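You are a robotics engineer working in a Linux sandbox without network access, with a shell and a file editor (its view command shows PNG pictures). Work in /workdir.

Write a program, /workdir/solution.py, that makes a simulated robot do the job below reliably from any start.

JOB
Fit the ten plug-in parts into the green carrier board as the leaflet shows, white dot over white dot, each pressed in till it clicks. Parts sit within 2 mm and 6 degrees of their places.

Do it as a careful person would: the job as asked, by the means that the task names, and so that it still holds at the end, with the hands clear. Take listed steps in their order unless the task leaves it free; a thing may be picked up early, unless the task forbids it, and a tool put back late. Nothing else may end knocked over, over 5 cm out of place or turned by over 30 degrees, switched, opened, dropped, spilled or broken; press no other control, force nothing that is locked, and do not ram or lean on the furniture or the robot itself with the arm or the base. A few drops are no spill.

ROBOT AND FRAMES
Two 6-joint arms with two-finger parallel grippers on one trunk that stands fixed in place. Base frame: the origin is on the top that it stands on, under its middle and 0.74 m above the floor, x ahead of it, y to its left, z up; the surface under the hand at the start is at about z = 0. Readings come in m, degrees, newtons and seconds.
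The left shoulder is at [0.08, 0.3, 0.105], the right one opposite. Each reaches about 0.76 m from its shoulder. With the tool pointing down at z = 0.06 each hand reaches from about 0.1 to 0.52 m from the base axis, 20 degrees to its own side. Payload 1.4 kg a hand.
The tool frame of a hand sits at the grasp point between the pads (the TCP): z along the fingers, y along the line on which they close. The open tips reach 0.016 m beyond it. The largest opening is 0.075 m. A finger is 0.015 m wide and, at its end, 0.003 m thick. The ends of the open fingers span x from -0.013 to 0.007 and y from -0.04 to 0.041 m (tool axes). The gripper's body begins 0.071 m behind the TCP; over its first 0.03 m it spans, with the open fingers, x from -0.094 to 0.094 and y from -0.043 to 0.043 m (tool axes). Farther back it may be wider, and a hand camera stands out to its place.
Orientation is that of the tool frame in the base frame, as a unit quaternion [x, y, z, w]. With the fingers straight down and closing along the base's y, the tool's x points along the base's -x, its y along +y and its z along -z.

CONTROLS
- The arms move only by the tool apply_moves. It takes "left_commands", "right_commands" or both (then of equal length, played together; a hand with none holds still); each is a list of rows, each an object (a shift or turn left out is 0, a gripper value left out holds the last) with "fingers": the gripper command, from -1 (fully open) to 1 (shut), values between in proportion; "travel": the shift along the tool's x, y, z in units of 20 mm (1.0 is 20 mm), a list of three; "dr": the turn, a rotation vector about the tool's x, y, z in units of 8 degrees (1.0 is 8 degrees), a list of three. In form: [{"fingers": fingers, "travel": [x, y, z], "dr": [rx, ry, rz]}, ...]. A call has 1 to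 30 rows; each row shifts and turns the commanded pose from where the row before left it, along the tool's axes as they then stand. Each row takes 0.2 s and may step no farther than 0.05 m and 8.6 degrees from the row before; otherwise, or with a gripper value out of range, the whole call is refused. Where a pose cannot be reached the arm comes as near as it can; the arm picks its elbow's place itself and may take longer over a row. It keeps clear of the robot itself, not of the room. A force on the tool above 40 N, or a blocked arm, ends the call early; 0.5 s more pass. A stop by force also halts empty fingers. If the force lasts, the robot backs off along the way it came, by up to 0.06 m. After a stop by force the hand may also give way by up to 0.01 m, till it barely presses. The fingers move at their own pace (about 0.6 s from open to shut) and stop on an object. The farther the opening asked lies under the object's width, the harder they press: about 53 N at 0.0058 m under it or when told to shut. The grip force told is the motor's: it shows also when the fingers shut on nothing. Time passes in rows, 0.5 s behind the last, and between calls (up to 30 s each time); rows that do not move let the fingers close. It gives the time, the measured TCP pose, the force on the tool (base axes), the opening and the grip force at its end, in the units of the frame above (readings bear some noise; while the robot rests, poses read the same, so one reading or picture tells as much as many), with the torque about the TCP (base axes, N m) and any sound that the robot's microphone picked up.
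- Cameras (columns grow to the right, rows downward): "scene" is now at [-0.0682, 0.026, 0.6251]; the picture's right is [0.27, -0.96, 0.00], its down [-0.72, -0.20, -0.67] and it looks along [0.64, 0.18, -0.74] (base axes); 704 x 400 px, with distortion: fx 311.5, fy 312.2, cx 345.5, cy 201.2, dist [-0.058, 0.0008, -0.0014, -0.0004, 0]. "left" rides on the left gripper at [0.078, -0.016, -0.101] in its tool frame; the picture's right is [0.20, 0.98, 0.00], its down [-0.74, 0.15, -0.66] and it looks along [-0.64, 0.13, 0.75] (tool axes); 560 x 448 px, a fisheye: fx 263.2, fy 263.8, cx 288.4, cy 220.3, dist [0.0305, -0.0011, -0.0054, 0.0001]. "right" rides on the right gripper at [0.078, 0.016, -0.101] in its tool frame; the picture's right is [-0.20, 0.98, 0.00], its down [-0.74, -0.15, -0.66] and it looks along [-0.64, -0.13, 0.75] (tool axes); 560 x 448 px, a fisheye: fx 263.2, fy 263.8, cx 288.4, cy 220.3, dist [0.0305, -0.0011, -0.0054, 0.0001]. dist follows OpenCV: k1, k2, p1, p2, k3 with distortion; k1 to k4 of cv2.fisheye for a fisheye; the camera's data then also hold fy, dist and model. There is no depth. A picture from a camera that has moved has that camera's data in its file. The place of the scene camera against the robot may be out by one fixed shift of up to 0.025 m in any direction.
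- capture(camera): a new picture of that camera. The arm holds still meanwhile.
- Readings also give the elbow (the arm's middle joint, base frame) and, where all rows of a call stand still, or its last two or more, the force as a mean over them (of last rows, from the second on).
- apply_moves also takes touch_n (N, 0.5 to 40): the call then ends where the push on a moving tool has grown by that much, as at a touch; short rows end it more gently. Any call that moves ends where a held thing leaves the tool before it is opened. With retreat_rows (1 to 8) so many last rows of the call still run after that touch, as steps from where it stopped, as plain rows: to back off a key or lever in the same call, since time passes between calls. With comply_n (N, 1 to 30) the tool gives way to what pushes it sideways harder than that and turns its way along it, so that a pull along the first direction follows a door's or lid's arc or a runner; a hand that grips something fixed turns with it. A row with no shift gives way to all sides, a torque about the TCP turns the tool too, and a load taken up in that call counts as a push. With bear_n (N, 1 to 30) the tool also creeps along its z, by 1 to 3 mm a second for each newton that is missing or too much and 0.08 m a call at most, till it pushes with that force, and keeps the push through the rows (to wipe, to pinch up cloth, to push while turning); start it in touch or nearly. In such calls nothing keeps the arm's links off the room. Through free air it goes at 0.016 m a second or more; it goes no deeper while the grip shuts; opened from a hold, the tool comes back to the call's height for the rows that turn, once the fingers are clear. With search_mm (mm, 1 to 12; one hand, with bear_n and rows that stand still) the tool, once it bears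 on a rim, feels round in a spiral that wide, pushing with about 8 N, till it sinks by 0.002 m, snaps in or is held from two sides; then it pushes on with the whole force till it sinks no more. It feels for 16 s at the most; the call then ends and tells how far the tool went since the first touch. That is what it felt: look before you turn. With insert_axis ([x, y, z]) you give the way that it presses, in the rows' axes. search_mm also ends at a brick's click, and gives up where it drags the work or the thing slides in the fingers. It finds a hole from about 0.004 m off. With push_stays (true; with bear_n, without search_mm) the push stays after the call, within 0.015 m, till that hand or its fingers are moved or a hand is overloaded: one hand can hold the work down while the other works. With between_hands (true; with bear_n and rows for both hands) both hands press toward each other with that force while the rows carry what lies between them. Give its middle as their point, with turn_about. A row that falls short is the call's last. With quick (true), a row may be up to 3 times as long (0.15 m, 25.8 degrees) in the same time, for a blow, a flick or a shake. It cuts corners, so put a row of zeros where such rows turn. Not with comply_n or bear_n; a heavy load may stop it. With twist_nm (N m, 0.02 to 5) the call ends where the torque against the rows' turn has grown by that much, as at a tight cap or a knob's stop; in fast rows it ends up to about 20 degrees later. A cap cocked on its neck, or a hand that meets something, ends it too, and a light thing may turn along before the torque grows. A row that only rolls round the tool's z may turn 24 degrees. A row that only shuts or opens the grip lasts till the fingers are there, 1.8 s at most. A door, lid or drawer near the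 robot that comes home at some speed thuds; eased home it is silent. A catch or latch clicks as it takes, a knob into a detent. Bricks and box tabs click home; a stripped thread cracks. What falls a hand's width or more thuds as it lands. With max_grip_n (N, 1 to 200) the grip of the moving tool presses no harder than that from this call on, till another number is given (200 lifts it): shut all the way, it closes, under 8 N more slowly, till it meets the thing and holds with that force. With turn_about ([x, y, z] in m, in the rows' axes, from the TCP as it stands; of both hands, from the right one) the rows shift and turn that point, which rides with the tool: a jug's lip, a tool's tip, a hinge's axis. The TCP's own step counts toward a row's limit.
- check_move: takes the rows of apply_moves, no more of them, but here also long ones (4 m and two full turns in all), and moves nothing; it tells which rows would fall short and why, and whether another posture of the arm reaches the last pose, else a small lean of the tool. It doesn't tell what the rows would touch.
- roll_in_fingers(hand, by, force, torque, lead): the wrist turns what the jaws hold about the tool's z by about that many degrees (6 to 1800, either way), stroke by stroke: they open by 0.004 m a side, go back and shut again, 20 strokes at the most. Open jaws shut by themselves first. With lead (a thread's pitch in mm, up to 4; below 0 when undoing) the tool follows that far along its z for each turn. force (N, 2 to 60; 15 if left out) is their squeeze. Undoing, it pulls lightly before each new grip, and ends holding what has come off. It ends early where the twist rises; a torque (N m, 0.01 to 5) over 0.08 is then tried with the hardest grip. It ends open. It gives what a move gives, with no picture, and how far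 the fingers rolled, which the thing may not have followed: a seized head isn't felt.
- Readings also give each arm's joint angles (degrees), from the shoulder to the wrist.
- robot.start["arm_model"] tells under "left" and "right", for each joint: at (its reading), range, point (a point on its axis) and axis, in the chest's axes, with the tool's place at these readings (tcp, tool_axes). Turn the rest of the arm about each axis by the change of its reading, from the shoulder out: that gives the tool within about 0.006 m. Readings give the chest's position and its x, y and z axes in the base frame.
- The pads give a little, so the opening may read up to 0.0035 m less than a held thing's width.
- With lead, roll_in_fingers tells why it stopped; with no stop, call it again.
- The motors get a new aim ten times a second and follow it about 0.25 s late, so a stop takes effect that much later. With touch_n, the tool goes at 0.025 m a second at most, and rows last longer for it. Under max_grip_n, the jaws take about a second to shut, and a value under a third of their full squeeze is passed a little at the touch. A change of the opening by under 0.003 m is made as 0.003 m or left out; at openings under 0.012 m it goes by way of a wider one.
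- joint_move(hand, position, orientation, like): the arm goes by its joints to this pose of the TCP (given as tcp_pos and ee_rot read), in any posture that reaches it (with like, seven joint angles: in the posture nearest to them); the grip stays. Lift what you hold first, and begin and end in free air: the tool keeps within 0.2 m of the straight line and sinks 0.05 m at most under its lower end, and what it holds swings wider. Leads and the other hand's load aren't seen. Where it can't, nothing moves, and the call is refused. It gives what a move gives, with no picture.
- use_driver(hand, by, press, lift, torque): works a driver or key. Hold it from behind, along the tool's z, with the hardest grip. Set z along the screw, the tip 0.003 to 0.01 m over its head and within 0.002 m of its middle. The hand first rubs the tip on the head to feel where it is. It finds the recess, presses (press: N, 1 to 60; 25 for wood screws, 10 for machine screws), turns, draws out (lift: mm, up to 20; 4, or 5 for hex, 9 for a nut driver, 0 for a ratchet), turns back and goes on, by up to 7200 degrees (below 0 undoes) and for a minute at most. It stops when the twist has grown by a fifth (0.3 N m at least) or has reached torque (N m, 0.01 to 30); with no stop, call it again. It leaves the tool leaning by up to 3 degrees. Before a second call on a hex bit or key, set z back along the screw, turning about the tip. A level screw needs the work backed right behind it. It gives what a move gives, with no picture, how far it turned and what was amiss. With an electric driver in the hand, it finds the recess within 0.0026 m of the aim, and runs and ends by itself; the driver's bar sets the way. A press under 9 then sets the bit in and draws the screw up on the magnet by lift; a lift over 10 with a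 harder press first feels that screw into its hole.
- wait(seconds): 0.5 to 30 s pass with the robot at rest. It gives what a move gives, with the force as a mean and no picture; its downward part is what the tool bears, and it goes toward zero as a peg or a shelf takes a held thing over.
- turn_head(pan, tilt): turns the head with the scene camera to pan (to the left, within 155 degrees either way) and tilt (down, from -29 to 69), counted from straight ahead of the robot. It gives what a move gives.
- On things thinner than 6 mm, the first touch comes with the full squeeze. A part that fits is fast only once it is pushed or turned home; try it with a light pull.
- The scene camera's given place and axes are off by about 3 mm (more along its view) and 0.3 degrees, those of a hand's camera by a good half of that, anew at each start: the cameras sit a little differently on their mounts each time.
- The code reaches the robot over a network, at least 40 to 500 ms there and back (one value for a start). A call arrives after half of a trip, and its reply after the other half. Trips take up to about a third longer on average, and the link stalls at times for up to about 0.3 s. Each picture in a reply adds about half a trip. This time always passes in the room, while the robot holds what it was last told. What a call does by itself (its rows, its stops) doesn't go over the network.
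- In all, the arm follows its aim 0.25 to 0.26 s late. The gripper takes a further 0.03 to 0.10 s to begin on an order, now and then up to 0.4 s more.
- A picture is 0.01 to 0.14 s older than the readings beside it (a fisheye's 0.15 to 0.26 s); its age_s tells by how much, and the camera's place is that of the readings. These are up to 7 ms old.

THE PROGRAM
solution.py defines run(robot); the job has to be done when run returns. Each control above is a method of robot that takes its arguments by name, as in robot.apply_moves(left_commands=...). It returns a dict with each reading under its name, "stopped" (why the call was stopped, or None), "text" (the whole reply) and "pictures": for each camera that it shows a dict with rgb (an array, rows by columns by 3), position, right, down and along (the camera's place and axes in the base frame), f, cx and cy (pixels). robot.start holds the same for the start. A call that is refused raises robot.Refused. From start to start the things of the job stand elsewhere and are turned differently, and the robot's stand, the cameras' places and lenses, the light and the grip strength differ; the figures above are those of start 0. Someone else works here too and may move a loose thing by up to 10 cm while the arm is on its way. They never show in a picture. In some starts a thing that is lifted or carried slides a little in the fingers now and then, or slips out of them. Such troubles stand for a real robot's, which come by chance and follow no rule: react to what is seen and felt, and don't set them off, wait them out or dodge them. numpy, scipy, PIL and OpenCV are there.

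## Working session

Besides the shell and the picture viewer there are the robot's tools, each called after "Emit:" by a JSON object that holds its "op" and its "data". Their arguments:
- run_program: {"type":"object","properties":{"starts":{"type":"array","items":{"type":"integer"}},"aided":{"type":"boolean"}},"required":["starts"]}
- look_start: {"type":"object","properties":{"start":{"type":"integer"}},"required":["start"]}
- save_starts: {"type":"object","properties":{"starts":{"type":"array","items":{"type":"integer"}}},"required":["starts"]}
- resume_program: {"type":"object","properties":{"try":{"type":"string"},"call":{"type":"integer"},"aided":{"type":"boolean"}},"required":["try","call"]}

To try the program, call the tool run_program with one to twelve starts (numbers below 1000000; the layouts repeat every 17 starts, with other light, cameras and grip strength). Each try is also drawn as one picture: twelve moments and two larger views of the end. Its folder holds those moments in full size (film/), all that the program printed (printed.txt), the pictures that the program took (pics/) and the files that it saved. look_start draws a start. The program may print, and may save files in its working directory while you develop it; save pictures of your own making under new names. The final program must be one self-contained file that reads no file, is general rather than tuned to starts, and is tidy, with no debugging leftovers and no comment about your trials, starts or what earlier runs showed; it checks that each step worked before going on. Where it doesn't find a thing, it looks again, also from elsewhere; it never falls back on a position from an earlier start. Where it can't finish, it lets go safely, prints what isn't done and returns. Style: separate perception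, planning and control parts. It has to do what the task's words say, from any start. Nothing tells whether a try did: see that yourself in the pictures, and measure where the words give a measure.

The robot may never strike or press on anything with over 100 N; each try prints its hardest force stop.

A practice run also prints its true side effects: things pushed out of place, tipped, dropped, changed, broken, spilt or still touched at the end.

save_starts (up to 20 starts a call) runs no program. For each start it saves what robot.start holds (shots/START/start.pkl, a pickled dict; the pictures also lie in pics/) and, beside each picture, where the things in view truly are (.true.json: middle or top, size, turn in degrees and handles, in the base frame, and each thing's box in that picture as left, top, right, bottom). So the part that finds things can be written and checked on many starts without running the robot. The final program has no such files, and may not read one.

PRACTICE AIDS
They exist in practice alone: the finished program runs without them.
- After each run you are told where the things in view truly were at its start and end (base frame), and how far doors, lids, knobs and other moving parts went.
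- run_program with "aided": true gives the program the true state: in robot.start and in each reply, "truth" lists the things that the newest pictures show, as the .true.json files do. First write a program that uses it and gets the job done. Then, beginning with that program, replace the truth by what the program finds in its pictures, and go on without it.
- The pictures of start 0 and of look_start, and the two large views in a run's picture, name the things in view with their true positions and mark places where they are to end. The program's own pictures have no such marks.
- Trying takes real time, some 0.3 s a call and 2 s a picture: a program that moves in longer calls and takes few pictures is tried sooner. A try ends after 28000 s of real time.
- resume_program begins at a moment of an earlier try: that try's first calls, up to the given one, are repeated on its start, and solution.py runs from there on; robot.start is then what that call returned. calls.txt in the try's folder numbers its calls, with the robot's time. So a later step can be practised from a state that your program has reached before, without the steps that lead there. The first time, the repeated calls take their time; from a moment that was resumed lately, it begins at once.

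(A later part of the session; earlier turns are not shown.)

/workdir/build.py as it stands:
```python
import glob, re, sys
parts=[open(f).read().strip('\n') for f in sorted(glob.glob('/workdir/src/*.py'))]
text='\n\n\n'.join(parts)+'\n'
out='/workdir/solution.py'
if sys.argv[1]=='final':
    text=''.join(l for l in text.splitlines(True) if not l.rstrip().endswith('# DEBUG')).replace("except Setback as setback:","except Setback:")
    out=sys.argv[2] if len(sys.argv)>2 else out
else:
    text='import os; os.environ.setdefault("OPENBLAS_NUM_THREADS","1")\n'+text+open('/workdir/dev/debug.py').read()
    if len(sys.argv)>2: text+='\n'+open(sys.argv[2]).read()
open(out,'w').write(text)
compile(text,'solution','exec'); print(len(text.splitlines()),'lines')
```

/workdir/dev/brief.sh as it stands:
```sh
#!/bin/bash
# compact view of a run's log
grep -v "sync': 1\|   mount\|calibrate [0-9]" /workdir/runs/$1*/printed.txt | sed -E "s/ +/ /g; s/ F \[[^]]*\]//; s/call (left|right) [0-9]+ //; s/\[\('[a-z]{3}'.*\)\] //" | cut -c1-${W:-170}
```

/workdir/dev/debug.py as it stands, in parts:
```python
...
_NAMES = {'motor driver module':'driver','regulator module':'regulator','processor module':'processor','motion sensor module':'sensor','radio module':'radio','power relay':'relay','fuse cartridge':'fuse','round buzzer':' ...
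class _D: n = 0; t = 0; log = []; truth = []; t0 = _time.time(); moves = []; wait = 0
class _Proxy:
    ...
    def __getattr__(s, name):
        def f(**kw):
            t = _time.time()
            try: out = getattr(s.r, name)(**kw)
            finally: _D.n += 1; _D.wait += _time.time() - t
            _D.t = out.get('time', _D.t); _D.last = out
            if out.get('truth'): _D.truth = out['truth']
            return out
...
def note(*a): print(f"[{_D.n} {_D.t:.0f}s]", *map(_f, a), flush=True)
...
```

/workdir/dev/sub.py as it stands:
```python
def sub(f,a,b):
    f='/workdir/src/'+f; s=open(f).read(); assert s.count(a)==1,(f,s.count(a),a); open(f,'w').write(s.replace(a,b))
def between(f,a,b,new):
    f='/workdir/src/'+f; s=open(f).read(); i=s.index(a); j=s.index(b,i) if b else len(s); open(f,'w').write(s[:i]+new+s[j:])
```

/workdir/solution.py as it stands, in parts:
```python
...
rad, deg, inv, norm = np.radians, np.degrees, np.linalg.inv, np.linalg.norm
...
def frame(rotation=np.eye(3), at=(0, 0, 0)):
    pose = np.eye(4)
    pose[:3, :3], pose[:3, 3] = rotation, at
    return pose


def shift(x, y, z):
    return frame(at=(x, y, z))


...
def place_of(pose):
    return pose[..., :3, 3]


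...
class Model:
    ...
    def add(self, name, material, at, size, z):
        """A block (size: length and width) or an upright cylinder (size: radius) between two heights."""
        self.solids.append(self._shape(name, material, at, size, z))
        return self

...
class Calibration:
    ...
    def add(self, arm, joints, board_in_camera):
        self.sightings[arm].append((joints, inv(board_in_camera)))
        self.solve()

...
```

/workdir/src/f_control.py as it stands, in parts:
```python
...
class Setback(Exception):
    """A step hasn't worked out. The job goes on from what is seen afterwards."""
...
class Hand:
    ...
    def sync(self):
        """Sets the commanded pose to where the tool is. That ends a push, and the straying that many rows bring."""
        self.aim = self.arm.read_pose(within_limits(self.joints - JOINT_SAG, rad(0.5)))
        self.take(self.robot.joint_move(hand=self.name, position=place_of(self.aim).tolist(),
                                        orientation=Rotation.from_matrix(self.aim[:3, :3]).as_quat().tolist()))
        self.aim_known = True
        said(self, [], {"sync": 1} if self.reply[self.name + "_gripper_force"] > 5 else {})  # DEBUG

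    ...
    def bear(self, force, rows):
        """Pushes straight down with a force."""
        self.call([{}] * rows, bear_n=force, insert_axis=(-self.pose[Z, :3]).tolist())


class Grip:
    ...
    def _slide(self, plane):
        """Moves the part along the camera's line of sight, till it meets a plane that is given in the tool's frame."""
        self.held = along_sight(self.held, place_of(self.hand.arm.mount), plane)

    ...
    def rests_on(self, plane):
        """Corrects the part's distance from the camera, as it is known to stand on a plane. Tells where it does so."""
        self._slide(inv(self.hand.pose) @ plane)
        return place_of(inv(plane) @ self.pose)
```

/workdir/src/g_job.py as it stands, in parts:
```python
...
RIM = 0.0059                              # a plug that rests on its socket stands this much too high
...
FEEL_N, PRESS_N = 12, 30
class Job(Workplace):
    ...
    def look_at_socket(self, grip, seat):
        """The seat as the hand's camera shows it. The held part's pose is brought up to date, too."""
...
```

```bash
cd /workdir/dev && cat lib.py ov.py; ls; ls ../runs/023_start20/pics | head -8
```

```text
import os; os.environ.setdefault("OPENBLAS_NUM_THREADS","1")
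import sys, glob, pickle, time, json
sys.path.insert(0,'/workdir/dev')
for _f in sorted(glob.glob('/workdir/src/*.py')): exec(compile(open(_f).read(),_f,'exec'))
from base import sheet,label,zoom
np.set_printoptions(precision=3, suppress=True, linewidth=170)
def pics(run): return [x for x in pickle.load(open(f'/workdir/runs/{run}/log.pkl','rb')) if x[0]=='pic']
def u8(x,k=1): 
    x=np.clip(x*255,0,255).astype(np.uint8)
    return cv2.resize(x,None,fx=k,fy=k,interpolation=cv2.INTER_CUBIC) if k!=1 else x
SC=np.r_[[1000]*3,[57.296]*3]
NAMES={'motor driver module':'driver','regulator module':'regulator','processor module':'processor','motion sensor module':'sensor','radio module':'radio','power relay':'relay','fuse cartridge':'fuse','round buzzer':'buzzer'}

def load(run):
    run=glob.glob(f'/workdir/runs/{run}*')[0]
    L=pickle.load(open(run+'/log.pkl','rb'))
    for h in SIDES:
        fs=sorted((f for f in glob.glob(f'{run}/pics/*_{h}.png') if not os.path.basename(f).startswith('000')),key=lambda f:int(os.path.basename(f).split('_')[0]))
        es=[e for e in L['log'] if e['h']==h]
        for e,f in zip(es[::-1],fs[::-1]) if len(fs)==len(es) else zip(es,fs): e['file']=f
    return L
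def entry(L,n): return next(e for e in L['log'] if e['n']==n)
def view_of(e):
    d=dict(e['data']); 
    d['rgb']=cv2.imread(e['file'])[...,::-1]
    arm=Arm(e['h']); arm.mount=e['mount']
    pic=Picture(d); op=round(max(e['opening'],0)/MM,1)
    bulk = Drawing(pic, [(gripper_bulk(round(op)), inv(arm.mount))], (0, 0, *pic.size), 1)
    return View(pic,e['camera'],pic.valid & ~grow(bulk.cover(0) > 0, 3),[(finger_model(op),e['tool'])])
def overlay(view,items,centre,half=60,k=4,only=None):
    c=view.pixels(centre).round().astype(int); c=np.clip(c,half,np.array(view.picture.size)-half)
    w=(c[0]-half,c[1]-half,c[0]+half,c[1]+half)
    img=u8(view.picture.rgb[w[1]:w[3],w[0]:w[2]],k).copy(); raw=img.copy()
    d=Drawing(view.picture,[(m,inv(view.camera)@p) for m,p in items],w,k)
    f=d.face; own=d.owner[f]
    for i,col in enumerate([(0,255,0),(255,255,0),(255,0,255),(0,255,255)][:only or 4]):
        g=np.where(own==i,f,0); e=np.zeros(f.shape,bool); e[1:]|=g[1:]!=g[:-1]; e[:,1:]|=g[:,1:]!=g[:,:-1]
        img[e]=(0.4*img[e]+0.6*np.array(col)).astype(np.uint8)
    return raw,img
def save(name,rows):
    W=max(sum(i.shape[1] for i in r) for r in rows)
    out=np.vstack([np.pad(np.hstack(r),((0,0),(0,W-sum(i.shape[1] for i in r)),(0,0))) for r in rows])
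    cv2.imwrite(f'/workdir/tmp/{name}.png',out[...,::-1])
def lab(img,t): cv2.putText(img,str(t),(4,16),0,0.55,(255,255,255),1,cv2.LINE_AA); return img
from lib import *
L=load(sys.argv[1]); rows=[[],[]]
half=int(os.environ.get('H',55))
for n in map(int,sys.argv[2:]):
    e=entry(L,n); v=view_of(e)
    items=[]
    if e.get('pose') is not None: items.append((part_model(e['kind']),e['pose'])); c=carry(e['pose'],part_model(e['kind']).middle)
    else: c=carry(e['tool'],(0,0,0.025))
    items+=v.props+[(board_model(),e.get('board',e['wboard']))]
    a,b=overlay(v,items,c,half,max(1,round(200/half)))
    rows[0].append(lab(a,n)); rows[1].append(b)
save('ov',rows)
P2_0.pkl
P2_1.pkl
P2_2.pkl
P2_4.pkl
P2_5.pkl
P2_6.pkl
P2_7.pkl
P2_9.pkl
P_buzzer.pkl
P_driver.pkl
P_f.pkl
P_fuse.pkl
P_processor.pkl
P_radio.pkl
P_regulator.pkl
P_relay.pkl
P_sensor.pkl
__pycache__
arms_021.pkl
bP.pkl
bP2.pkl
base.py
board0.pkl
board1.pkl
board10.pkl
board11.pkl
board12.pkl
board13.pkl
board14.pkl
board15.pkl
board16.pkl
board2.pkl
board3.pkl
board4.pkl
board5.pkl
board6.pkl
board7.pkl
board8.pkl
board9.pkl
boardfit.py
bposes.pkl
bposes2.pkl
bposes2.py
br.py
br2.py
br3.log
br3.py
brief.sh
cal.py
cal2.py
cal3.py
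chk.pkl
debug.py
exp.py
fing.log
fing.py
g1.py
h1.py
h2.py
h3.py
k1.py
k2.py
k3.py
k4.py
kin0.py
kin_021.pkl
lib.py
m1.py
m1a.log
m1b.log
ov.py
pa.log
partfit.py
pb.log
plan_test.py
pposes.pkl
pr.py
pr1.log
pr2.log
show.py
sub.py
t1.py
t10.py
t11.py
t12.py
t2.py
t20.py
t21.py
t22.py
t23.py
t24.py
t25.py
t26.py
t3.py
t30.py
t4.py
t5.py
t6.py
t7.py
t8.py
t9.py
truth.py
vis.py
x_creep.py
x_drift.py
x_fric.py
x_gallery.py
x_ins.py
000_left.json
000_left.png
000_right.json
000_right.png
000_scene.json
000_scene.png
008_scene.json
008_scene.png
```

```bash
cd /workdir/dev && H=50 python ov.py 022 59 69 78 80 && cp ../tmp/ov.png ../tmp/ov1.png && H=50 python ov.py 022 63 163 167 170 && python - <<'E'
import cv2,numpy as np
a=cv2.imread('/workdir/tmp/ov1.png');b=cv2.imread('/workdir/tmp/ov.png')
cv2.imwrite('/workdir/tmp/ov.png',np.vstack([a,b]))
E
```

```text
(no output)
```

View /workdir/tmp/ov.png

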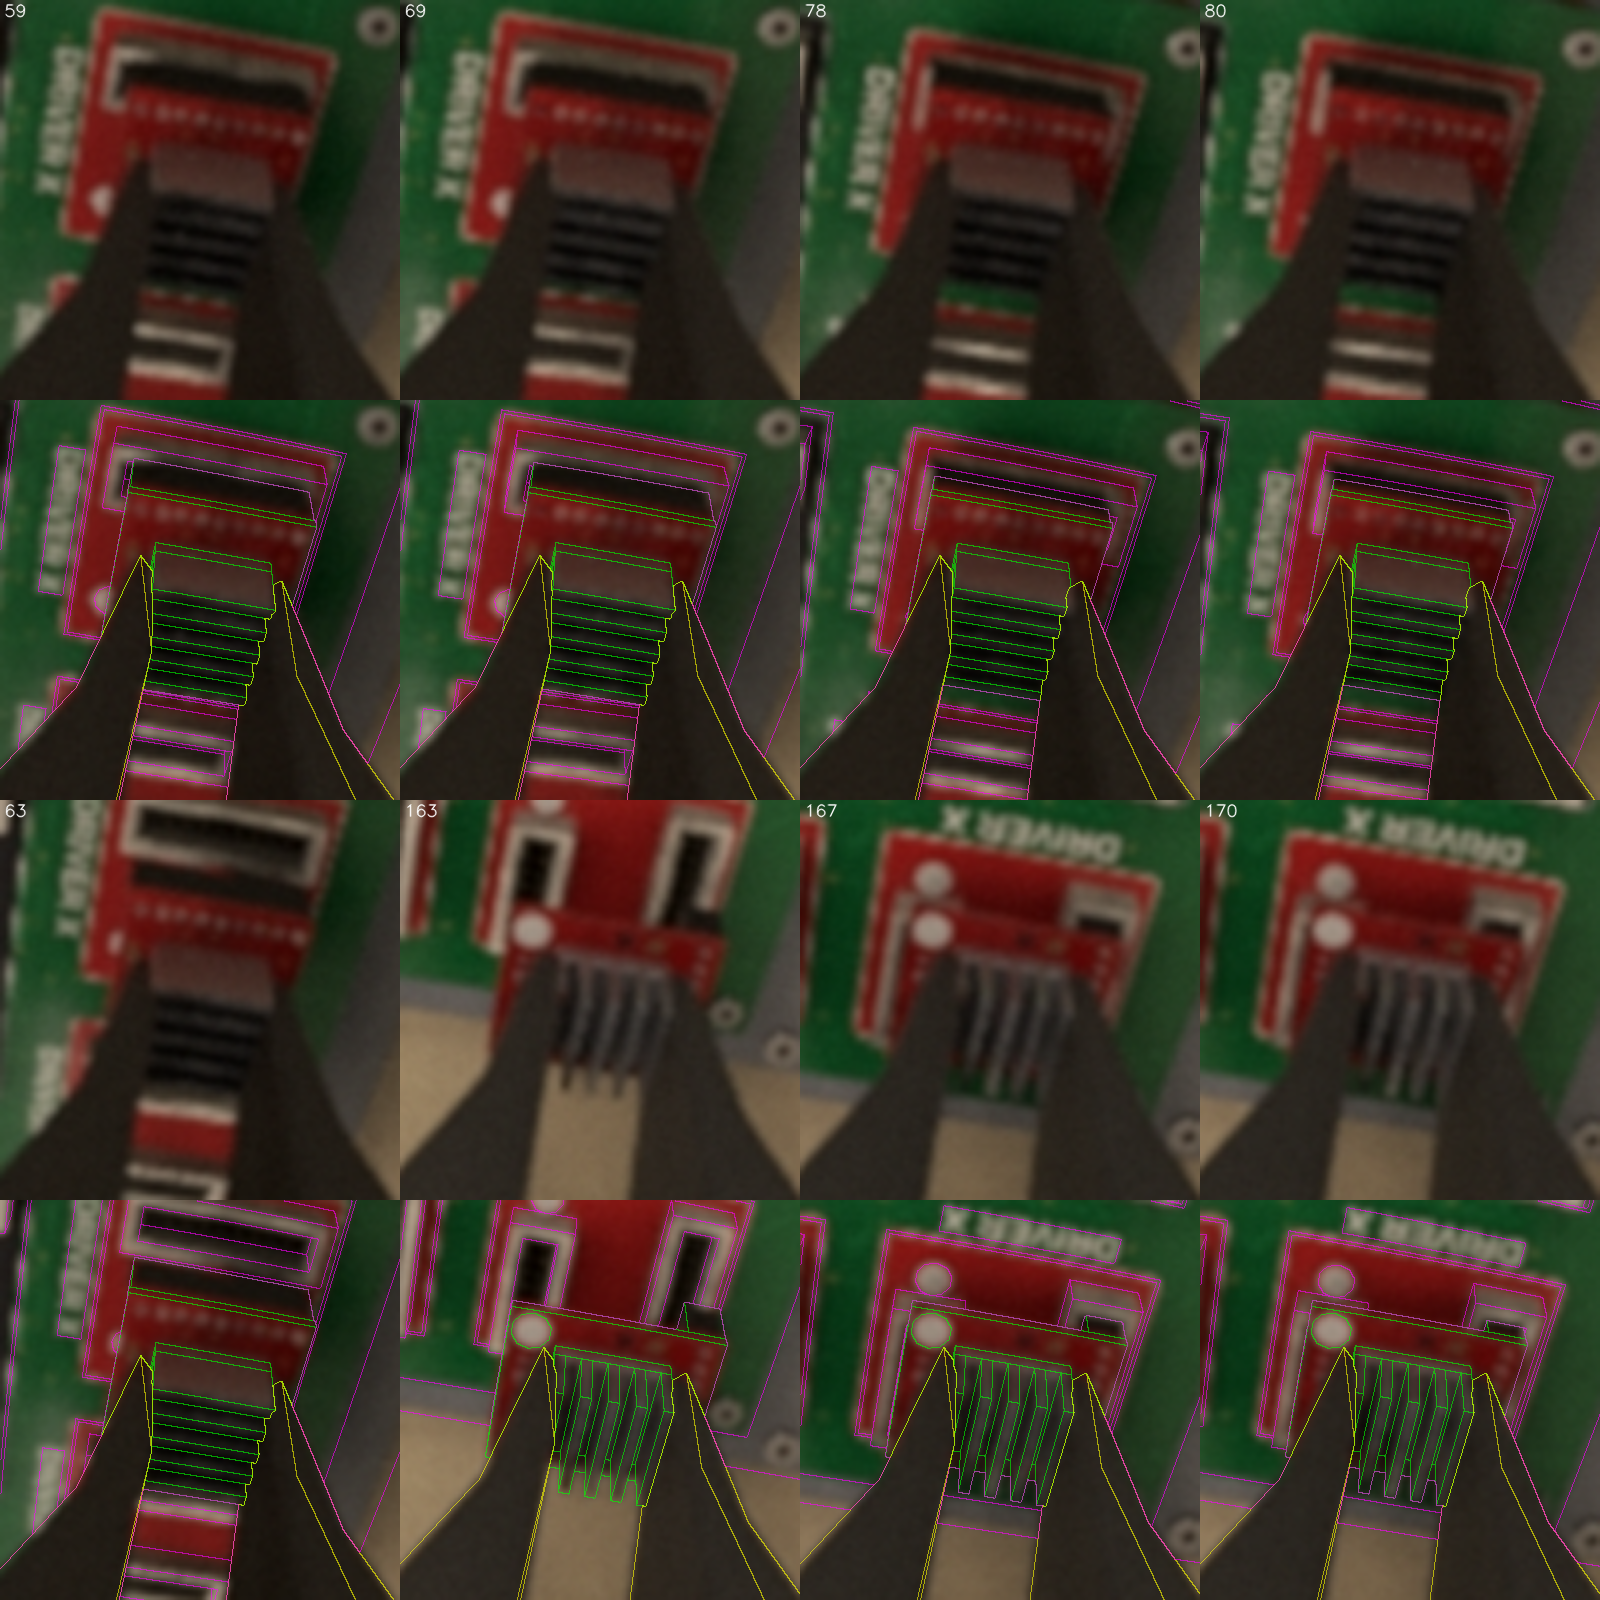

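```bash
cd /workdir/dev && python - <<'E'
from sub import *
between('f_control.py','    def rests_on(self, plane):',None,'''    def rests_on(self, plane):
        """Corrects the part's distance from the camera, as it stands on a plane that is given in the tool's frame."""
        if abs(place_of(inv(plane) @ self.held)[Z]) < 0.0028:
            self._slide(plane)
        return place_of(inv(plane) @ self.held)
''')
between('g_job.py','            hand.bear(FEEL_N, 5)','        raise Setback("the part doesn\'t go in")','''            hand.bear(FEEL_N, 5)
            if not hand.clicked:
                rim = inv(hand.pose) @ self.look_at_socket(grip, seat) @ shift(0, 0, RIM)
                offset = place_of(inv(rim) @ grip.held)
                if offset[Z] < -0.0015 or norm(offset[:2]) < 0.0007:
                    hand.bear(PRESS_N, 12)
                    if not hand.clicked: self.look_at_socket(grip, seat)  # DEBUG
            hand.sync()
            if hand.clicked:
                self.look_at_socket(grip, seat)  # DEBUG
                self.world.loose.remove(grip.part)
                self.world.seated.add(place)
                return
            search.misses.append(grip.rests_on(rim)[:2])
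            note("   miss", np.r_[search.misses[-1], 0])  # DEBUG
''')
E
cat >> debug.py <<'E'
E
python - <<'E'
s=open('/workdir/dev/debug.py').read()
s=s.replace("""            t = _time.time()
            try: out""","""            t = _time.time()
            if _D.n > _D.most: raise SystemError('too many calls')
            try: out""").replace("class _D: n = 0;","class _D: most = 1300; n = 0;")
open('/workdir/dev/debug.py','w').write(s)
E
cd .. && cp solution.py old/final_v3.py && python build.py dev
```

```text
2178 lines
```

Emit:
{"op": "run_program", "data": {"starts": [20,8,13], "aided": true}}

```text
start 20: the program ran to its end; ended at 1365 s after 851 calls; force stops 1, the hardest at 40 N; side effects: none; picture: runs/024_start20/film.png
truly, at the start (base frame, m): motor driver module middle [0.421, 0.38, 0.011], turned -156.0 degrees; motor driver module middle [0.119, 0.133, 0.011], turned 112.0 degrees; motor driver module middle [0.416, -0.091, 0.011], turned 100.0 degrees; regulator module middle [0.299, 0.334, 0.01], turned -69.0 degrees; processor module middle [0.121, -0.133, 0.007], turned 94.0 degrees; motion sensor module middle [0.159, 0.214, 0.009], turned 79.0 degrees; radio module middle [0.35, 0.266, 0.01], turned 77.0 degrees; power relay middle [0.168, 0.054, 0.009], turned 115.0 degrees; round buzzer middle [0.204, -0.061, 0.009], turned 90.0 degrees; leaflet middle [0.612, 0.07, 0.133], turned -90.0 degrees
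truly, at the end (base frame, m): motor driver module middle [0.361, 0.162, 0.028], turned -90.0 degrees; motor driver module middle [0.361, 0.07, 0.028], turned -90.0 degrees; motor driver module middle [0.361, 0.116, 0.028], turned -90.0 degrees; regulator module middle [0.361, 0.021, 0.028], turned -90.0 degrees; processor module middle [0.315, 0.148, 0.025], turned -90.0 degrees; motion sensor module middle [0.315, 0.082, 0.027], turned -90.0 degrees; radio module middle [0.315, 0.026, 0.028], turned -90.0 degrees; power relay middle [0.271, 0.148, 0.03], turned -90.0 degrees; fuse cartridge middle [0.271, 0.09, 0.028], turned 90.0 degrees; round buzzer middle [0.271, 0.032, 0.026], turned 122.0 degrees
y readings [-0.3  0.5  6.1 -1.   1.3  0.1] F [-0.9, 1.9, 6.2] 2 [0.7, 0.6, -1] [0.2, 0.2, -2]
[811 1299s]    call left 5 {'bear_n': 12} [274.2  88.2  49.6] F [-0.3, 0.2, 11.7] w 9.00 
[812 1299s]    socket b 0.80 [ 0.5 -0.1 -1.8] same (0.75, 0, 0) OFF [-0.2, 0.1, 7.0, -1.1, 1.3, 0.0]
[813 1303s]    call left 12 {'bear_n': 30} [273.   89.6  45.5] F [-0.6, -1.2, 4.4] w 9.00 heard: snap | stopped in row 12 (left hand): the force on the tool passed its limit at 40 N (the readings are from after the stop); the commanded pose is now the measured one
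[813 1303s]    trouble: stopped in row 12 (left hand): the force on the tool passed its limit at 40 N (the readings are from after the stop); the commanded pose is now the measured one
[814 1304s]    call left 0 {'sync': 1} [273.   89.9  45.9] F [-3.6, 2.9, -1.1] w 8.80 
[815 1305s]    call left 4 {} [272.9  89.1  77.6] F [-0.7, 1.2, -3.0] w 8.80 heard: pop
[818 1314s]    in hand same (0.83, 0, 0) | vs truth [-1.  0.  0.] yaw 0 tilt 0/2
[823 1320s] SETBACK stopped in row 12 (left hand): the force on the tool passed its limit at 40 N (the readings are from after the stop); the commanded pose is now the measured one
[823 1320s] ===== 8 fuse [356.9 319.3  10. ]
[823 1320s]    plan left 0 w 22.00 pitch 0 cant 0 final
[826 1325s]    seen exactly fuse 0.82 [358.5 318.6   0. ] y31.1 whole [('fus', 0.818, 31)] | vs truth [-1. -0.  0.] yaw 0 tilt 0/0
[826 1325s]    plan left 0 w 22.00 pitch 0 cant 0 final
[830 1329s]    grasped w 20.90 off [-0.3 -0.7 -0.1 -0.   0.1  0.1]
[832 1330s]    in hand p 0.72 [ 0.3 -0.2  0.2] | vs truth [-3. -0.  1.] yaw 0 tilt 0/0
[836 1342s]    call left 0 {'sync': 1} [274.1  89.7  65.1] F [-3.1, 3.2, -1.9] w 20.90 
[837 1342s]    socket b 0.84 [ 0.4 -0.8 -0.4] same (0.75, 0, 0) OFF [1.9, -1.5, 19.3, -0.7, -0.3, -0.1]
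[841 1347s]    LANDED aimed [0. 0.] by readings [ 0.1  0.5  1.9  1.5 -0.9  0.1] F [-3.8, 3.0, 3.7] 3 [-0.3, 0.4, -1] [-0.0, 0.2, -1]
[842 1349s]    call left 5 {'bear_n': 12} [273.   87.3  46.4] F [1.5, -0.2, 12.8] w 20.90 
[843 1349s]    socket b 0.82 [ 0.6 -0.1 -2.1] same (0.58, 0, 1) OFF [-0.0, 1.1, 2.2, 1.4, -1.0, -0.0]
[844 1352s]    call left 12 {'bear_n': 30} [271.3  87.7  42.5] F [3.3, -1.2, 29.7] w 20.90 heard: snap
[845 1353s]    call left 0 {'sync': 1} [272.7  87.2  46.7] F [0.8, -1.9, 2.9] w 20.90 
[846 1353s]    socket b 0.80 [ 0.9 -0.6 -0.8] same (0.54, 0, 0) OFF [-0.2, 0.8, 1.2, 1.3, -0.5, -0.0]
All ten parts are fitted.
real 570 waiting 463 cpu 107 calls 851 sim 1364.8

start 8: the program crashed; ended at 1836 s after 1301 calls; force stops 0; side effects: cb sensor is still touched; picture: runs/024_start8/film.png
truly, at the start (base frame, m): motor driver module middle [0.299, 0.547, 0.011], turned 99.0 degrees; motor driver module middle [0.421, 0.313, 0.011], turned 31.0 degrees; motor driver module middle [0.307, 0.093, 0.011], turned -92.0 degrees; regulator module middle [0.119, 0.448, 0.01], turned 84.0 degrees; processor module middle [0.349, 0.019, 0.007], turned -58.0 degrees; motion sensor module middle [0.326, 0.599, 0.009], turned 85.0 degrees; radio module middle [0.188, 0.219, 0.01], turned 110.0 degrees; power relay middle [0.122, 0.078, 0.009], turned 67.0 degrees; fuse cartridge middle [0.454, 0.248, 0.005], turned -33.0 degrees; round buzzer middle [0.364, 0.115, 0.009], turned 113.0 degrees; leaflet middle [0.61, 0.315, 0.133], turned -92.0 degrees
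truly, at the end (base frame, m): motor driver module middle [0.361, 0.316, 0.028], turned -90.0 degrees; motor driver module middle [0.421, 0.313, 0.011], turned 31.0 degrees; motor driver module middle [0.361, 0.362, 0.028], turned -90.0 degrees; processor module middle [0.315, 0.348, 0.025], turned -90.0 degrees; motion sensor module middle [0.315, 0.283, 0.047], turned -90.0 degrees; radio module middle [0.188, 0.219, 0.01], turned 110.0 degrees; power relay middle [0.122, 0.078, 0.009], turned 67.0 degrees; fuse cartridge middle [0.454, 0.248, 0.005], turned -33.0 degrees; round buzzer middle [0.364, 0.115, 0.009], turned 113.0 degrees; leaflet middle [0.61, 0.315, 0.133], turned -92.0 degrees
0 1835s]    call left 0 {'sync': 1} [313.5 283.1  50.1] F [0.5, -0.6, 1.7] w 12.60 
[1300 1835s]    miss [-0.9 -1.3  0. ]
real 873 waiting 733 cpu 139 calls 1301 sim 1836.4
Traceback (most recent call last):
  File "solution.py", line 1979, in handle
    self.plug_in(grip, place, step.target)
    ~~~~~~~~~~~~^^^^^^^^^^^^^^^^^^^^^^^^^^
  File "solution.py", line 2066, in plug_in
    hand.sync()
    ~~~~~~~~~^^
  File "solution.py", line 1530, in sync
    self.take(self.robot.joint_move(hand=self.name, position=place_of(self.aim).tolist(),
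              ~~~~~~~~~~~~~~~~~~~~~^^^^^^^^^^^^^^^^^^^^^^^^^^^^^^^^^^^^^^^^^^^^^^^^^^^^^^
  File "solution.py", line 2105, in f
    if _D.n > _D.most: raise SystemError('too many calls')
                       ^^^^^^^^^^^^^^^^^^^^^^^^^^^^^^^^^^^
SystemError: too many calls

During handling of the above exception, another exception occurred:

Traceback (most recent call last):
  File "solution.py", line 2175, in run
    try: _D.job.run()
         ~~~~~~~~~~^^
  File "solution.py", line 1913, in run
    self.fill(place)
    ~~~~~~~~~^^^^^^^
  File "solution.py", line 1930, in fill
    self.handle(self.hands[step.hand], part, place, step)
    ~~~~~~~~~~~^^^^^^^^^^^^^^^^^^^^^^^^^^^^^^^^^^^^^^^^^^
  File "solution.py", line 1991, in handle
    self.let_go(hand)
    ~~~~~~~~~~~^^^^^^
  File "solution.py", line 1996, in let_go
    hand.set_opening(hand.opening + FINGER_ROOM + 0.003)
    ~~~~~~~~~~~~~~~~^^^^^^^^^^^^^^^^^^^^^^^^^^^^^^^^^^^^
  File "solution.py", line 1628, in set_opening
    self.call([{"fingers": 1 - 2 * min(opening / FULL_OPENING, 1)}])
    ~~~~~~~~~^^^^^^^^^^^^^^^^^^^^^^^^^^^^^^^^^^^^^^^^^^^^^^^^^^^^^^^
  File "solution.py", line 1518, in call
    self.take(self.robot.apply_moves(**{f"{self.name}_commands": rows}, **options))
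              ~~~~~~~~~~~~~~~~~~~~~~^^^^^^^^^^^^^^^^^^^^^^^^^^^^^^^^^^^^^^^^^^^^^^
  File "solution.py", line 2105, in f
    if _D.n > _D.most: raise SystemError('too many calls')
                       ^^^^^^^^^^^^^^^^^^^^^^^^^^^^^^^^^^^
SystemError: too many calls

start 13: the program crashed; ended at 1908 s after 1301 calls; force stops 0; side effects: none; picture: runs/024_start13/film.png
truly, at the start (base frame, m): motor driver module middle [0.183, 0.09, 0.011], turned 87.0 degrees; motor driver module middle [0.337, 0.396, 0.011], turned 83.0 degrees; motor driver module middle [0.337, -0.082, 0.011], turned 106.0 degrees; regulator module middle [0.229, 0.392, 0.01], turned -48.0 degrees; processor module middle [0.461, 0.091, 0.007], turned 139.0 degrees; motion sensor module middle [0.243, 0.291, 0.009], turned 69.0 degrees; radio module middle [0.446, -0.067, 0.01], turned -139.0 degrees; power relay middle [0.308, 0.272, 0.009], turned 90.0 degrees; fuse cartridge middle [0.173, 0.207, 0.005], turned 36.0 degrees; round buzzer middle [0.376, -0.159, 0.009], turned -177.0 degrees; leaflet middle [0.615, 0.143, 0.133], turned -89.0 degrees
truly, at the end (base frame, m): motor driver module middle [0.361, 0.166, 0.028], turned -90.0 degrees; motor driver module middle [0.361, 0.212, 0.028], turned -90.0 degrees; motor driver module middle [0.357, -0.078, 0.011], turned 109.0 degrees; regulator module middle [0.361, 0.071, 0.028], turned -90.0 degrees; processor module middle [0.315, 0.198, 0.025], turned -90.0 degrees; motion sensor module middle [0.315, 0.132, 0.027], turned -90.0 degrees; radio module middle [0.315, 0.076, 0.028], turned -90.0 degrees; power relay middle [0.44, 0.32, 0.009], turned -90.0 degrees; fuse cartridge middle [0.173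, 0.207, 0.005], turned 36.0 degrees; round buzzer middle [0.271, 0.082, 0.026], turned -147.0 degrees
287 1867s]    seen exactly driver 0.56 [413.3 319.2  20.9] y89.4  [('dri', 0.56, 89), ('dri', 0.501, -90), ('dri', 0.456, -84), ('dri', 0.439, 96)] | vs truth [ 52. 107. -18.] yaw 158 tilt 180/0
[1287 1867s] SETBACK the part isn't where it was seen
[1292 1882s] scene [('rela', [443.0, 318.0]), ('driv', [355.0, -78.0]), ('fuse', [173.0, 209.0]), ('driv', [413.0, 319.0]), ('proc?', [138.0, -329.0]), ('proc?', [176.0, -515.0])]
[1292 1882s] ===== 7 relay [443.  317.9   9. ]
[1292 1882s]    plan left 13 w 24.00 pitch 0 cant 0 [360.  307.5   9. ] y180.0 up [0. 1. 0.]
[1296 1892s]    seen exactly relay 0.92 [454.4 320.5   9. ] y-90.0 whole [('rel', 0.922, -90)] | vs truth [2. 0. 0.] yaw 0 tilt 90/90
[1296 1892s]    plan left 35 w 24.00 pitch 48 cant 0 [441.9 320.4   0. ] y0.0 up [0. 0. 1.]
[1300 1901s]    blob unexplained [415.7 318.7  10. ]
[1300 1901s] SETBACK the part isn't where it was seen
real 920 waiting 746 cpu 173 calls 1301 sim 1907.9
Traceback (most recent call last):
  File "solution.py", line 2175, in run
    try: _D.job.run()
         ~~~~~~~~~~^^
  File "solution.py", line 1913, in run
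    self.fill(place)
    ~~~~~~~~~^^^^^^^
  File "solution.py", line 1924, in fill
    part = self.find(PLACES[place].kind, near)
  File "solution.py", line 1892, in find
    look()
    ~~~~^^
  File "solution.py", line 1861, in survey
    self.park(hand)
    ~~~~~~~~~^^^^^^
  File "solution.py", line 1718, in park
    self.travel(hand, hand.arm.posture(*PARK))
    ~~~~~~~~~~~^^^^^^^^^^^^^^^^^^^^^^^^^^^^^^^
  File "solution.py", line 1714, in travel
    hand.follow(self.way(hand, joints, opening), opening)
    ~~~~~~~~~~~^^^^^^^^^^^^^^^^^^^^^^^^^^^^^^^^^^^^^^^^^^
  File "solution.py", line 1554, in follow
    self._play(self._aims(path), opening)
    ~~~~~~~~~~^^^^^^^^^^^^^^^^^^^^^^^^^^^
  File "solution.py", line 1551, in _play
    self.call(rows)
    ~~~~~~~~~^^^^^^
  File "solution.py", line 1518, in call
    self.take(self.robot.apply_moves(**{f"{self.name}_commands": rows}, **options))
              ~~~~~~~~~~~~~~~~~~~~~~^^^^^^^^^^^^^^^^^^^^^^^^^^^^^^^^^^^^^^^^^^^^^^
  File "solution.py", line 2105, in f
    if _D.n > _D.most: raise SystemError('too many calls')
                       ^^^^^^^^^^^^^^^^^^^^^^^^^^^^^^^^^^^
SystemError: too many calls
```

```bash
cd /workdir; for r in runs/02[4-6]*; do tail -n 2 $r/printed.txt; done
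```

```text
                       ^^^^^^^^^^^^^^^^^^^^^^^^^^^^^^^^^^^
SystemError: too many calls
All ten parts are fitted.
real 570 waiting 463 cpu 107 calls 851 sim 1364.8
                       ^^^^^^^^^^^^^^^^^^^^^^^^^^^^^^^^^^^
SystemError: too many calls
```

```bash
cd /workdir/dev && W=150 ./brief.sh 024_start8 | grep "=====\|SETBACK\|plan\|miss \|snap\|pop\|calibrated\|set up\|bad hold" | awk '/miss /{sub(/.*miss /,""); printf "%s", $0; next}{print}' | cut -c1-200 | head -120
```

```text
[19 60s] calibrated left [ 0.29 0.1 -0.48 -2.47 1.62 -1.56] [ 77.1 -17.2 -101.4]
[19 60s] set up [316.1 290.1 18. ] y-89.9 [ 7.5 -10.5 -3.3] [518.6 322.5 0. ] y-1.5
[19 60s] ===== 0 driver [298.8 546.4 10.4]
[19 60s] plan left 6 w 15.00 pitch 0 cant 0 final
[23 76s] plan left 6 w 15.00 pitch 0 cant 0 final
[ 0.2 -2.1 0. ][-0.4 -1.5 0. ][-0.4 -1.5 0. ][-0.9 -1.8 0. ][-0.3 -1.8 0. ][-0.4 -1.7 0. ][-1. -2.4 0. ][129 211s] SETBACK the part doesn't go in
[129 211s] ===== 0 driver [298.3 549.8 10.4]
[129 211s] plan left 6 w 15.00 pitch 0 cant 0 final
[132 213s] plan left 6 w 15.00 pitch 0 cant 0 final
[-0.3 -2.2 0. ][-1.2 -1.5 0. ][ 0.4 -1.6 0. ][-0.2 -2.2 0. ][-0.4 -1.6 0. ][-0.6 -2.1 0. ][-1.2 -2. 0. ][242 350s] SETBACK the part doesn't go in
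[242 350s] ===== 0 driver [298.2 550.5 10.4]
[242 350s] plan left 6 w 15.00 pitch 0 cant 0 final
[245 352s] plan left 6 w 15.00 pitch 0 cant 0 final
[-0.3 -1.8 0. ][-1.1 -2.1 0. ][-1. -1.9 0. ][ 0.2 -1.8 0. ][-0.4 -2.2 0. ][-0.8 -2.3 0. ][-0.4 -1.7 0. ][349 484s] SETBACK the part doesn't go in
[349 484s] ===== 0 driver [308.1 92.7 10.4]
[349 484s] plan left 1 w 15.20 pitch 0 cant 0 final
[352 490s] plan left 1 w 15.20 pitch 0 cant 0 final
[-0.5 -2.7 0. ][384 530s] {'bear_n': 30} [361.6 361.7 44. ] w 13.90 heard: snap
[389 534s] ===== 1 driver [ 14.1 -689.7 10.4]
[389 534s] plan right 1 w 15.20 pitch 0 cant 0 [160. -80. 0.] y30.0 up [0. 0. 1.]
[390 540s] SETBACK the right hand's camera doesn't see the board
[390 540s] ===== 1 driver [ 14.1 -689.7 10.4]
[390 540s] plan right 1 w 15.20 pitch 0 cant 0 [160. -80. 0.] y30.0 up [0. 0. 1.]
[390 540s] SETBACK the right hand's camera doesn't see the board
[390 540s] ===== 1 driver [ 14.1 -689.7 10.4]
[390 540s] plan right 1 w 15.20 pitch 0 cant 0 [160. -80. 0.] y30.0 up [0. 0. 1.]
[390 540s] SETBACK the right hand's camera doesn't see the board
[390 540s] ===== 1 driver [ 14.1 -689.7 10.4]
[390 540s] plan right 1 w 15.20 pitch 0 cant 0 [160. -80. 0.] y30.0 up [0. 0. 1.]
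[390 540s] SETBACK the right hand's camera doesn't see the board
[390 540s] ===== 1 driver [ 14.1 -689.7 10.4]
[390 540s] plan right 1 w 15.20 pitch 0 cant 0 [160. -80. 0.] y30.0 up [0. 0. 1.]
[390 540s] SETBACK the right hand's camera doesn't see the board
[390 540s] ===== 1 driver [ 14.1 -689.7 10.4]
[390 540s] plan right 1 w 15.20 pitch 0 cant 0 [160. -80. 0.] y30.0 up [0. 0. 1.]
[390 540s] SETBACK the right hand's camera doesn't see the board
[390 540s] ===== 1 driver [298.2 551.3 10.4]
[390 540s] plan left 6 w 15.00 pitch 0 cant 0 final
[393 548s] plan left 6 w 15.00 pitch 0 cant 0 final
[-2.1 -0.6 0. ][430 599s] {'bear_n': 30} [359.1 315.5 39.3] w 13.90 heard: snap
[435 603s] ===== 2 driver [ 14.1 -689.7 10.4]
[435 603s] plan right 1 w 15.20 pitch 0 cant 0 [160. -80. 0.] y-120.0 up [0. 0. 1.]
[437 612s] SETBACK the right hand's camera doesn't see the board
[437 612s] ===== 2 driver [ 14.1 -689.7 10.4]
[437 612s] plan right 1 w 15.20 pitch 0 cant 0 [160. -80. 0.] y-120.0 up [0. 0. 1.]
[437 612s] SETBACK the right hand's camera doesn't see the board
[437 612s] ===== 2 driver [ 14.1 -689.7 10.4]
[437 612s] plan right 1 w 15.20 pitch 0 cant 0 [160. -80. 0.] y-120.0 up [0. 0. 1.]
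[437 612s] SETBACK the right hand's camera doesn't see the board
[437 612s] ===== 2 driver [ 14.1 -689.7 10.4]
[437 612s] plan right 1 w 15.20 pitch 0 cant 0 [160. -80. 0.] y-120.0 up [0. 0. 1.]
[437 612s] SETBACK the right hand's camera doesn't see the board
[437 612s] ===== 2 driver [ 14.1 -689.7 10.4]
[437 612s] plan right 1 w 15.20 pitch 0 cant 0 [160. -80. 0.] y-120.0 up [0. 0. 1.]
[437 612s] SETBACK the right hand's camera doesn't see the board
[437 612s] ===== 2 driver [ 14.1 -689.7 10.4]
[437 612s] plan right 1 w 15.20 pitch 0 cant 0 [160. -80. 0.] y-120.0 up [0. 0. 1.]
[437 612s] SETBACK the right hand's camera doesn't see the board
[437 612s] ===== 2 driver [ 14.1 -689.7 10.4]
[437 612s] plan right 1 w 15.20 pitch 0 cant 0 [160. -80. 0.] y-120.0 up [0. 0. 1.]
[437 612s] SETBACK the right hand's camera doesn't see the board
[437 612s] ===== 2 driver [ 14.1 -689.7 10.4]
[437 612s] plan right 1 w 15.20 pitch 0 cant 0 [160. -80. 0.] y-120.0 up [0. 0. 1.]
[437 612s] SETBACK the right hand's camera doesn't see the board
[437 612s] ===== 2 driver [ 14.1 -689.7 10.4]
[437 612s] plan right 1 w 15.20 pitch 0 cant 0 [160. -80. 0.] y-120.0 up [0. 0. 1.]
[437 612s] SETBACK the right hand's camera doesn't see the board
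[437 612s] ===== 2 driver [ 14.1 -689.7 10.4]
[437 612s] plan right 1 w 15.20 pitch 0 cant 0 [160. -80. 0.] y-120.0 up [0. 0. 1.]
[437 612s] SETBACK the right hand's camera doesn't see the board
[437 612s] ===== 2 driver [ 14.1 -689.7 10.4]
[437 612s] plan right 1 w 15.20 pitch 0 cant 0 [160. -80. 0.] y-120.0 up [0. 0. 1.]
[437 612s] SETBACK the right hand's camera doesn't see the board
[437 612s] ===== 2 driver [ 14.1 -689.7 10.4]
[437 612s] plan right 1 w 15.20 pitch 0 cant 0 [160. -80. 0.] y-120.0 up [0. 0. 1.]
[437 612s] SETBACK the right hand's camera doesn't see the board
[505 833s] ===== 4 processor [349.1 17.9 7. ]
[505 833s] plan left 6 w 26.00 pitch 0 cant 0 final
[509 842s] plan left 6 w 26.00 pitch 0 cant 0 final
[ 0.2 -1.7 0. ][-0.5 -1.7 0. ][-0.8 -1.2 0. ][-0.5 -1.2 0. ][-0.9 -1.6 0. ][-0.9 -1.5 0. ][-0.8 -1.5 0. ][612 977s] SETBACK the part doesn't go in
[612 977s] ===== 4 processor [350.5 16.9 7. ]
[612 977s] plan left 6 w 26.00 pitch 0 cant 0 final
[615 979s] plan left 6 w 26.00 pitch 0 cant 0 final
[-0.2 -1.2 0. ][-0.6 -1.4 0. ][-0.1 -1.7 0. ][-0. -0.8 0. ][-0.4 -0.8 0. ][-1. -1. 0.][-0.5 -1. 0. ][726 1120s] SETBACK the part doesn't go in
[726 1120s] ===== 4 processor [350.9 16.4 7. ]
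[726 1120s] plan left 6 w 26.00 pitch 0 cant 0 final
[729 1122s] plan left 6 w 26.00 pitch 0 cant 0 final
[-0.6 -1.5 0. ][-0.3 -1.3 0. ][-0.8 -1.9 0. ][ 0. -1.8 0. ][-0.6 -1.6 0. ][-1.3 -1.9 0. ][-1.5 -1.7 0. ][844 1265s] SETBACK the part doesn't go in
[844 1265s] ===== 4 processor [351.9 15.3 7. ]
[844 1265s] plan left 6 w 26.00 pitch 0 cant 0 final
[847 1267s] plan left 6 w 26.00 pitch 0 cant 0 final
[-0.2 -1.8 0. ][-1.2 -1.2 0. ][-1. -1.3 0. ][-0.8 -0.9 0. ][-0.4 -1.7 0. ][-0.7 -2.5 0. ][-1. -1.5 0. ][950 1399s] SETBACK the part doesn't go in
[950 1399s] ===== 4 processor [352.3 14.1 7. ]
[950 1399s] plan left 6 w 26.00 pitch 0 cant 0 final
[953 1401s] plan left 6 w 26.00 pitch 0 cant 0 final
[ 0.4 -1.5 0. ][-0.2 -1. 0. ][-0.9 -2. 0. ][-0.5 -1.6 0. ][-0.1 -1.4 0. ][-0.4 -1.4 0. ][-0. -1.6 0. ][1057 1537s] SETBACK the part doesn't go in
[1057 1537s] ===== 4 processor [352.8 13.1 7. ]
[1057 1537s] plan left 6 w 26.00 pitch 0 cant 0 final
[1060 1539s] plan left 6 w 26.00 pitch 0 cant 0 final
[-0. -1.5 0. ][-0.4 -1.3 0. ][1101 1593s] {'bear_n': 30} [312.8 346.7 31.9] w 25.00 heard: snap
[1106 1597s] ===== 5 sensor [324. 601.8 9. ]
[1106 1597s] plan left 6 w 13.70 pitch 0 cant 0 final
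[1110 1607s] plan left 6 w 13.70 pitch 0 cant 0 final
[1116 1613s] trouble: the fingers haven't closed on the part as planned
[1119 1616s] SETBACK the fingers haven't closed on the part as planned
[1119 1616s] ===== 5 sensor [324.3 602.4 9. ]
[1119 1616s] plan left 6 w 13.70 pitch 0 cant 0 final
[1122 1618s] plan left 6 w 13.70 pitch 0 cant 0 final
[-0.7 -1.6 0. ][-1. -1.2 0. ][ 0.5 -1.9 0. ][-0.5 -1.6 0. ][-0.2 -1.5 0. ][-1.1 -1.5 0. ][-1.7 -1.5 0. ][1228 1752s] SETBACK the part doesn't go in
[1228 1752s] ===== 5 sensor [323.9 602.3 9. ]
[1228 1752s] plan left 6 w 13.70 pitch 0 cant 0 final
[1231 1754s] plan left 6 w 13.70 pitch 0 cant 0 final
[1237 1760s] trouble: the fingers haven't closed on the part as planned
[1240 1763s] SETBACK the fingers haven't closed on the part as planned
[1240 1763s] ===== 5 sensor [323.9 602.8 9. ]
[1240 1763s] plan left 6 w 13.70 pitch 0 cant 0 final
[1243 1764s] plan left 6 w 13.70 pitch 0 cant 0 final
[-1.1 -1.3 0. ][-1.1 -1.4 0. ][-0.9 -1.3 0. ]
```

```bash
cd /workdir/dev && sed -E "s/ +/ /g" ../runs/024_start8/printed.txt | awk -F'[][ ]' '$2>=23 && $2<=75' | cut -c1-190
```

```text
[23 76s] seen exactly driver 0.83 [298.3 549.8 -0. ] y99.6 whole [('dri', 0.826, 100), ('dri', 0.718, -80)] | vs truth [-1. 3. -1.] yaw 1 tilt 0/0
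[23 76s] plan left 6 w 15.00 pitch 0 cant 0 final
[28 81s] grasped w 13.90 off [-1.4 -0.8 -0.1 0. -0.4 0.1]
[30 83s] in hand p 0.77 [-0.9 0.2 -0.6] | vs truth [-2. 3. 1.] yaw 1 tilt 0/0
[34 95s] call left 0 {'sync': 1} [361.3 364.5 65.2] F [-2.5, -0.6, -0.9] w 13.90 
[35 95s] socket b 0.80 [-2.2 0.5 1.3] same (0.95, 0, 0) OFF [1.9, 0.5, 15.6, -0.2, -1.3, -0.1]
[40 101s] LANDED aimed [0. 0.] by readings [-0. -2.3 0.7 -2.3 -0.1 -0.1] F [-8.6, -0.6, 1.6] 4 [-0.1, 0.7, -2] [-0.4, -0.3, -2]
[41 103s] call left 5 {'bear_n': 12} [360. 366.1 50.1] F [0.9, -0.2, 12.7] w 13.90 
[42 103s] socket b 0.75 [-2.5 0.8 0.4] same (0.95, 0, 0) OFF [0.2, -2.1, 1.3, -1.9, -0.1, -0.1]
[43 106s] call left 12 {'bear_n': 30} [357. 365.9 45. ] F [0.5, -2.1, 30.0] w 13.90 
[44 106s] socket b 0.76 [-2.4 -2.1 -3.7] same (0.95, 0, 0) OFF [-0.0, -1.7, 1.2, -0.4, 1.2, -0.2]
[45 108s] call left 0 {'sync': 1} [359.1 366.4 50.4] F [2.0, -0.3, 2.7] w 13.90 
[45 108s] miss [ 0.2 -2.1 0. ]
[47 110s] call left 0 {'sync': 1} [361.1 364.6 64. ] F [3.3, 0.3, 0.4] w 13.90 
[48 110s] socket b 0.79 [-2.6 0.9 1.1] same (0.95, 0, 0) OFF [2.2, 0.1, 14.5, -0.5, -1.1, -0.3]
[52 115s] LANDED aimed [0. 0.] by readings [-0.1 -1.6 0.7 -2.1 -0.3 0.2] F [-4.8, 0.3, 3.7] 3 [0.1, 0.7, -2] [-0.3, 0.1, -1]
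[53 117s] call left 5 {'bear_n': 12} [360.3 366.8 50. ] F [0.9, -0.4, 13.7] w 13.90 
[54 117s] socket b 0.75 [-2.5 0.7 0.4] same (0.95, 0, 0) OFF [-0.4, -1.5, 1.2, -1.8, -0.2, 0.3]
[55 120s] call left 12 {'bear_n': 30} [357.5 366.7 45.2] F [-0.3, -3.5, 29.9] w 13.90 
[56 120s] socket b 0.75 [-2.5 -2.2 -3.5] same (0.96, 0, 0) OFF [-0.8, -1.2, 1.3, -0.4, 1.3, 0.2]
[57 122s] call left 0 {'sync': 1} [359.1 366.5 50.5] F [-0.8, 0.5, 1.4] w 13.90 
[57 122s] miss [-0.4 -1.5 0. ]
[59 124s] call left 0 {'sync': 1} [361. 364.9 64.4] F [-1.2, -0.5, -1.5] w 13.90 
[60 124s] socket b 0.80 [-2.8 0.6 1.3] same (0.95, 0, 0) OFF [2.2, 0.3, 14.8, -0.3, -1.2, -0.5]
[68 132s] LANDED aimed [0. 0.] by readings [ 0.4 -1.4 0.7 -1.9 -0.1 0. ] F [-3.5, 0.3, 2.5] 7 [0.7, 0.6, -1] [0.2, 0.4, -1]
[69 134s] call left 5 {'bear_n': 12} [360.4 367. 49.8] F [1.2, 0.3, 14.6] w 13.90 
[70 134s] socket b 0.75 [-2.8 0.8 0.2] same (0.95, 0, 0) OFF [-0.4, -1.5, 1.1, -1.6, -0.2, 0.2]
[71 138s] call left 12 {'bear_n': 30} [357.3 366.3 45.1] F [0.0, -2.1, 29.4] w 13.90 
[72 138s] socket b 0.76 [-2.4 -2.3 -3.5] same (0.95, 0, 0) OFF [-0.8, -1.2, 1.3, -0.3, 1.7, 0.0]
[73 139s] call left 0 {'sync': 1} [359.8 366.4 50.7] F [1.6, 0.0, 2.4] w 13.90 
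[73 139s] miss [-0.4 -1.5 0. ]
[75 142s] call left 0 {'sync': 1} [360.7 365. 63.8] F [-2.2, -1.5, -0.9] w 13.90 
```

```bash
cd /workdir/dev && H=50 python ov.py 024_start8 30 35 42 44
```

```text
(no output)
```

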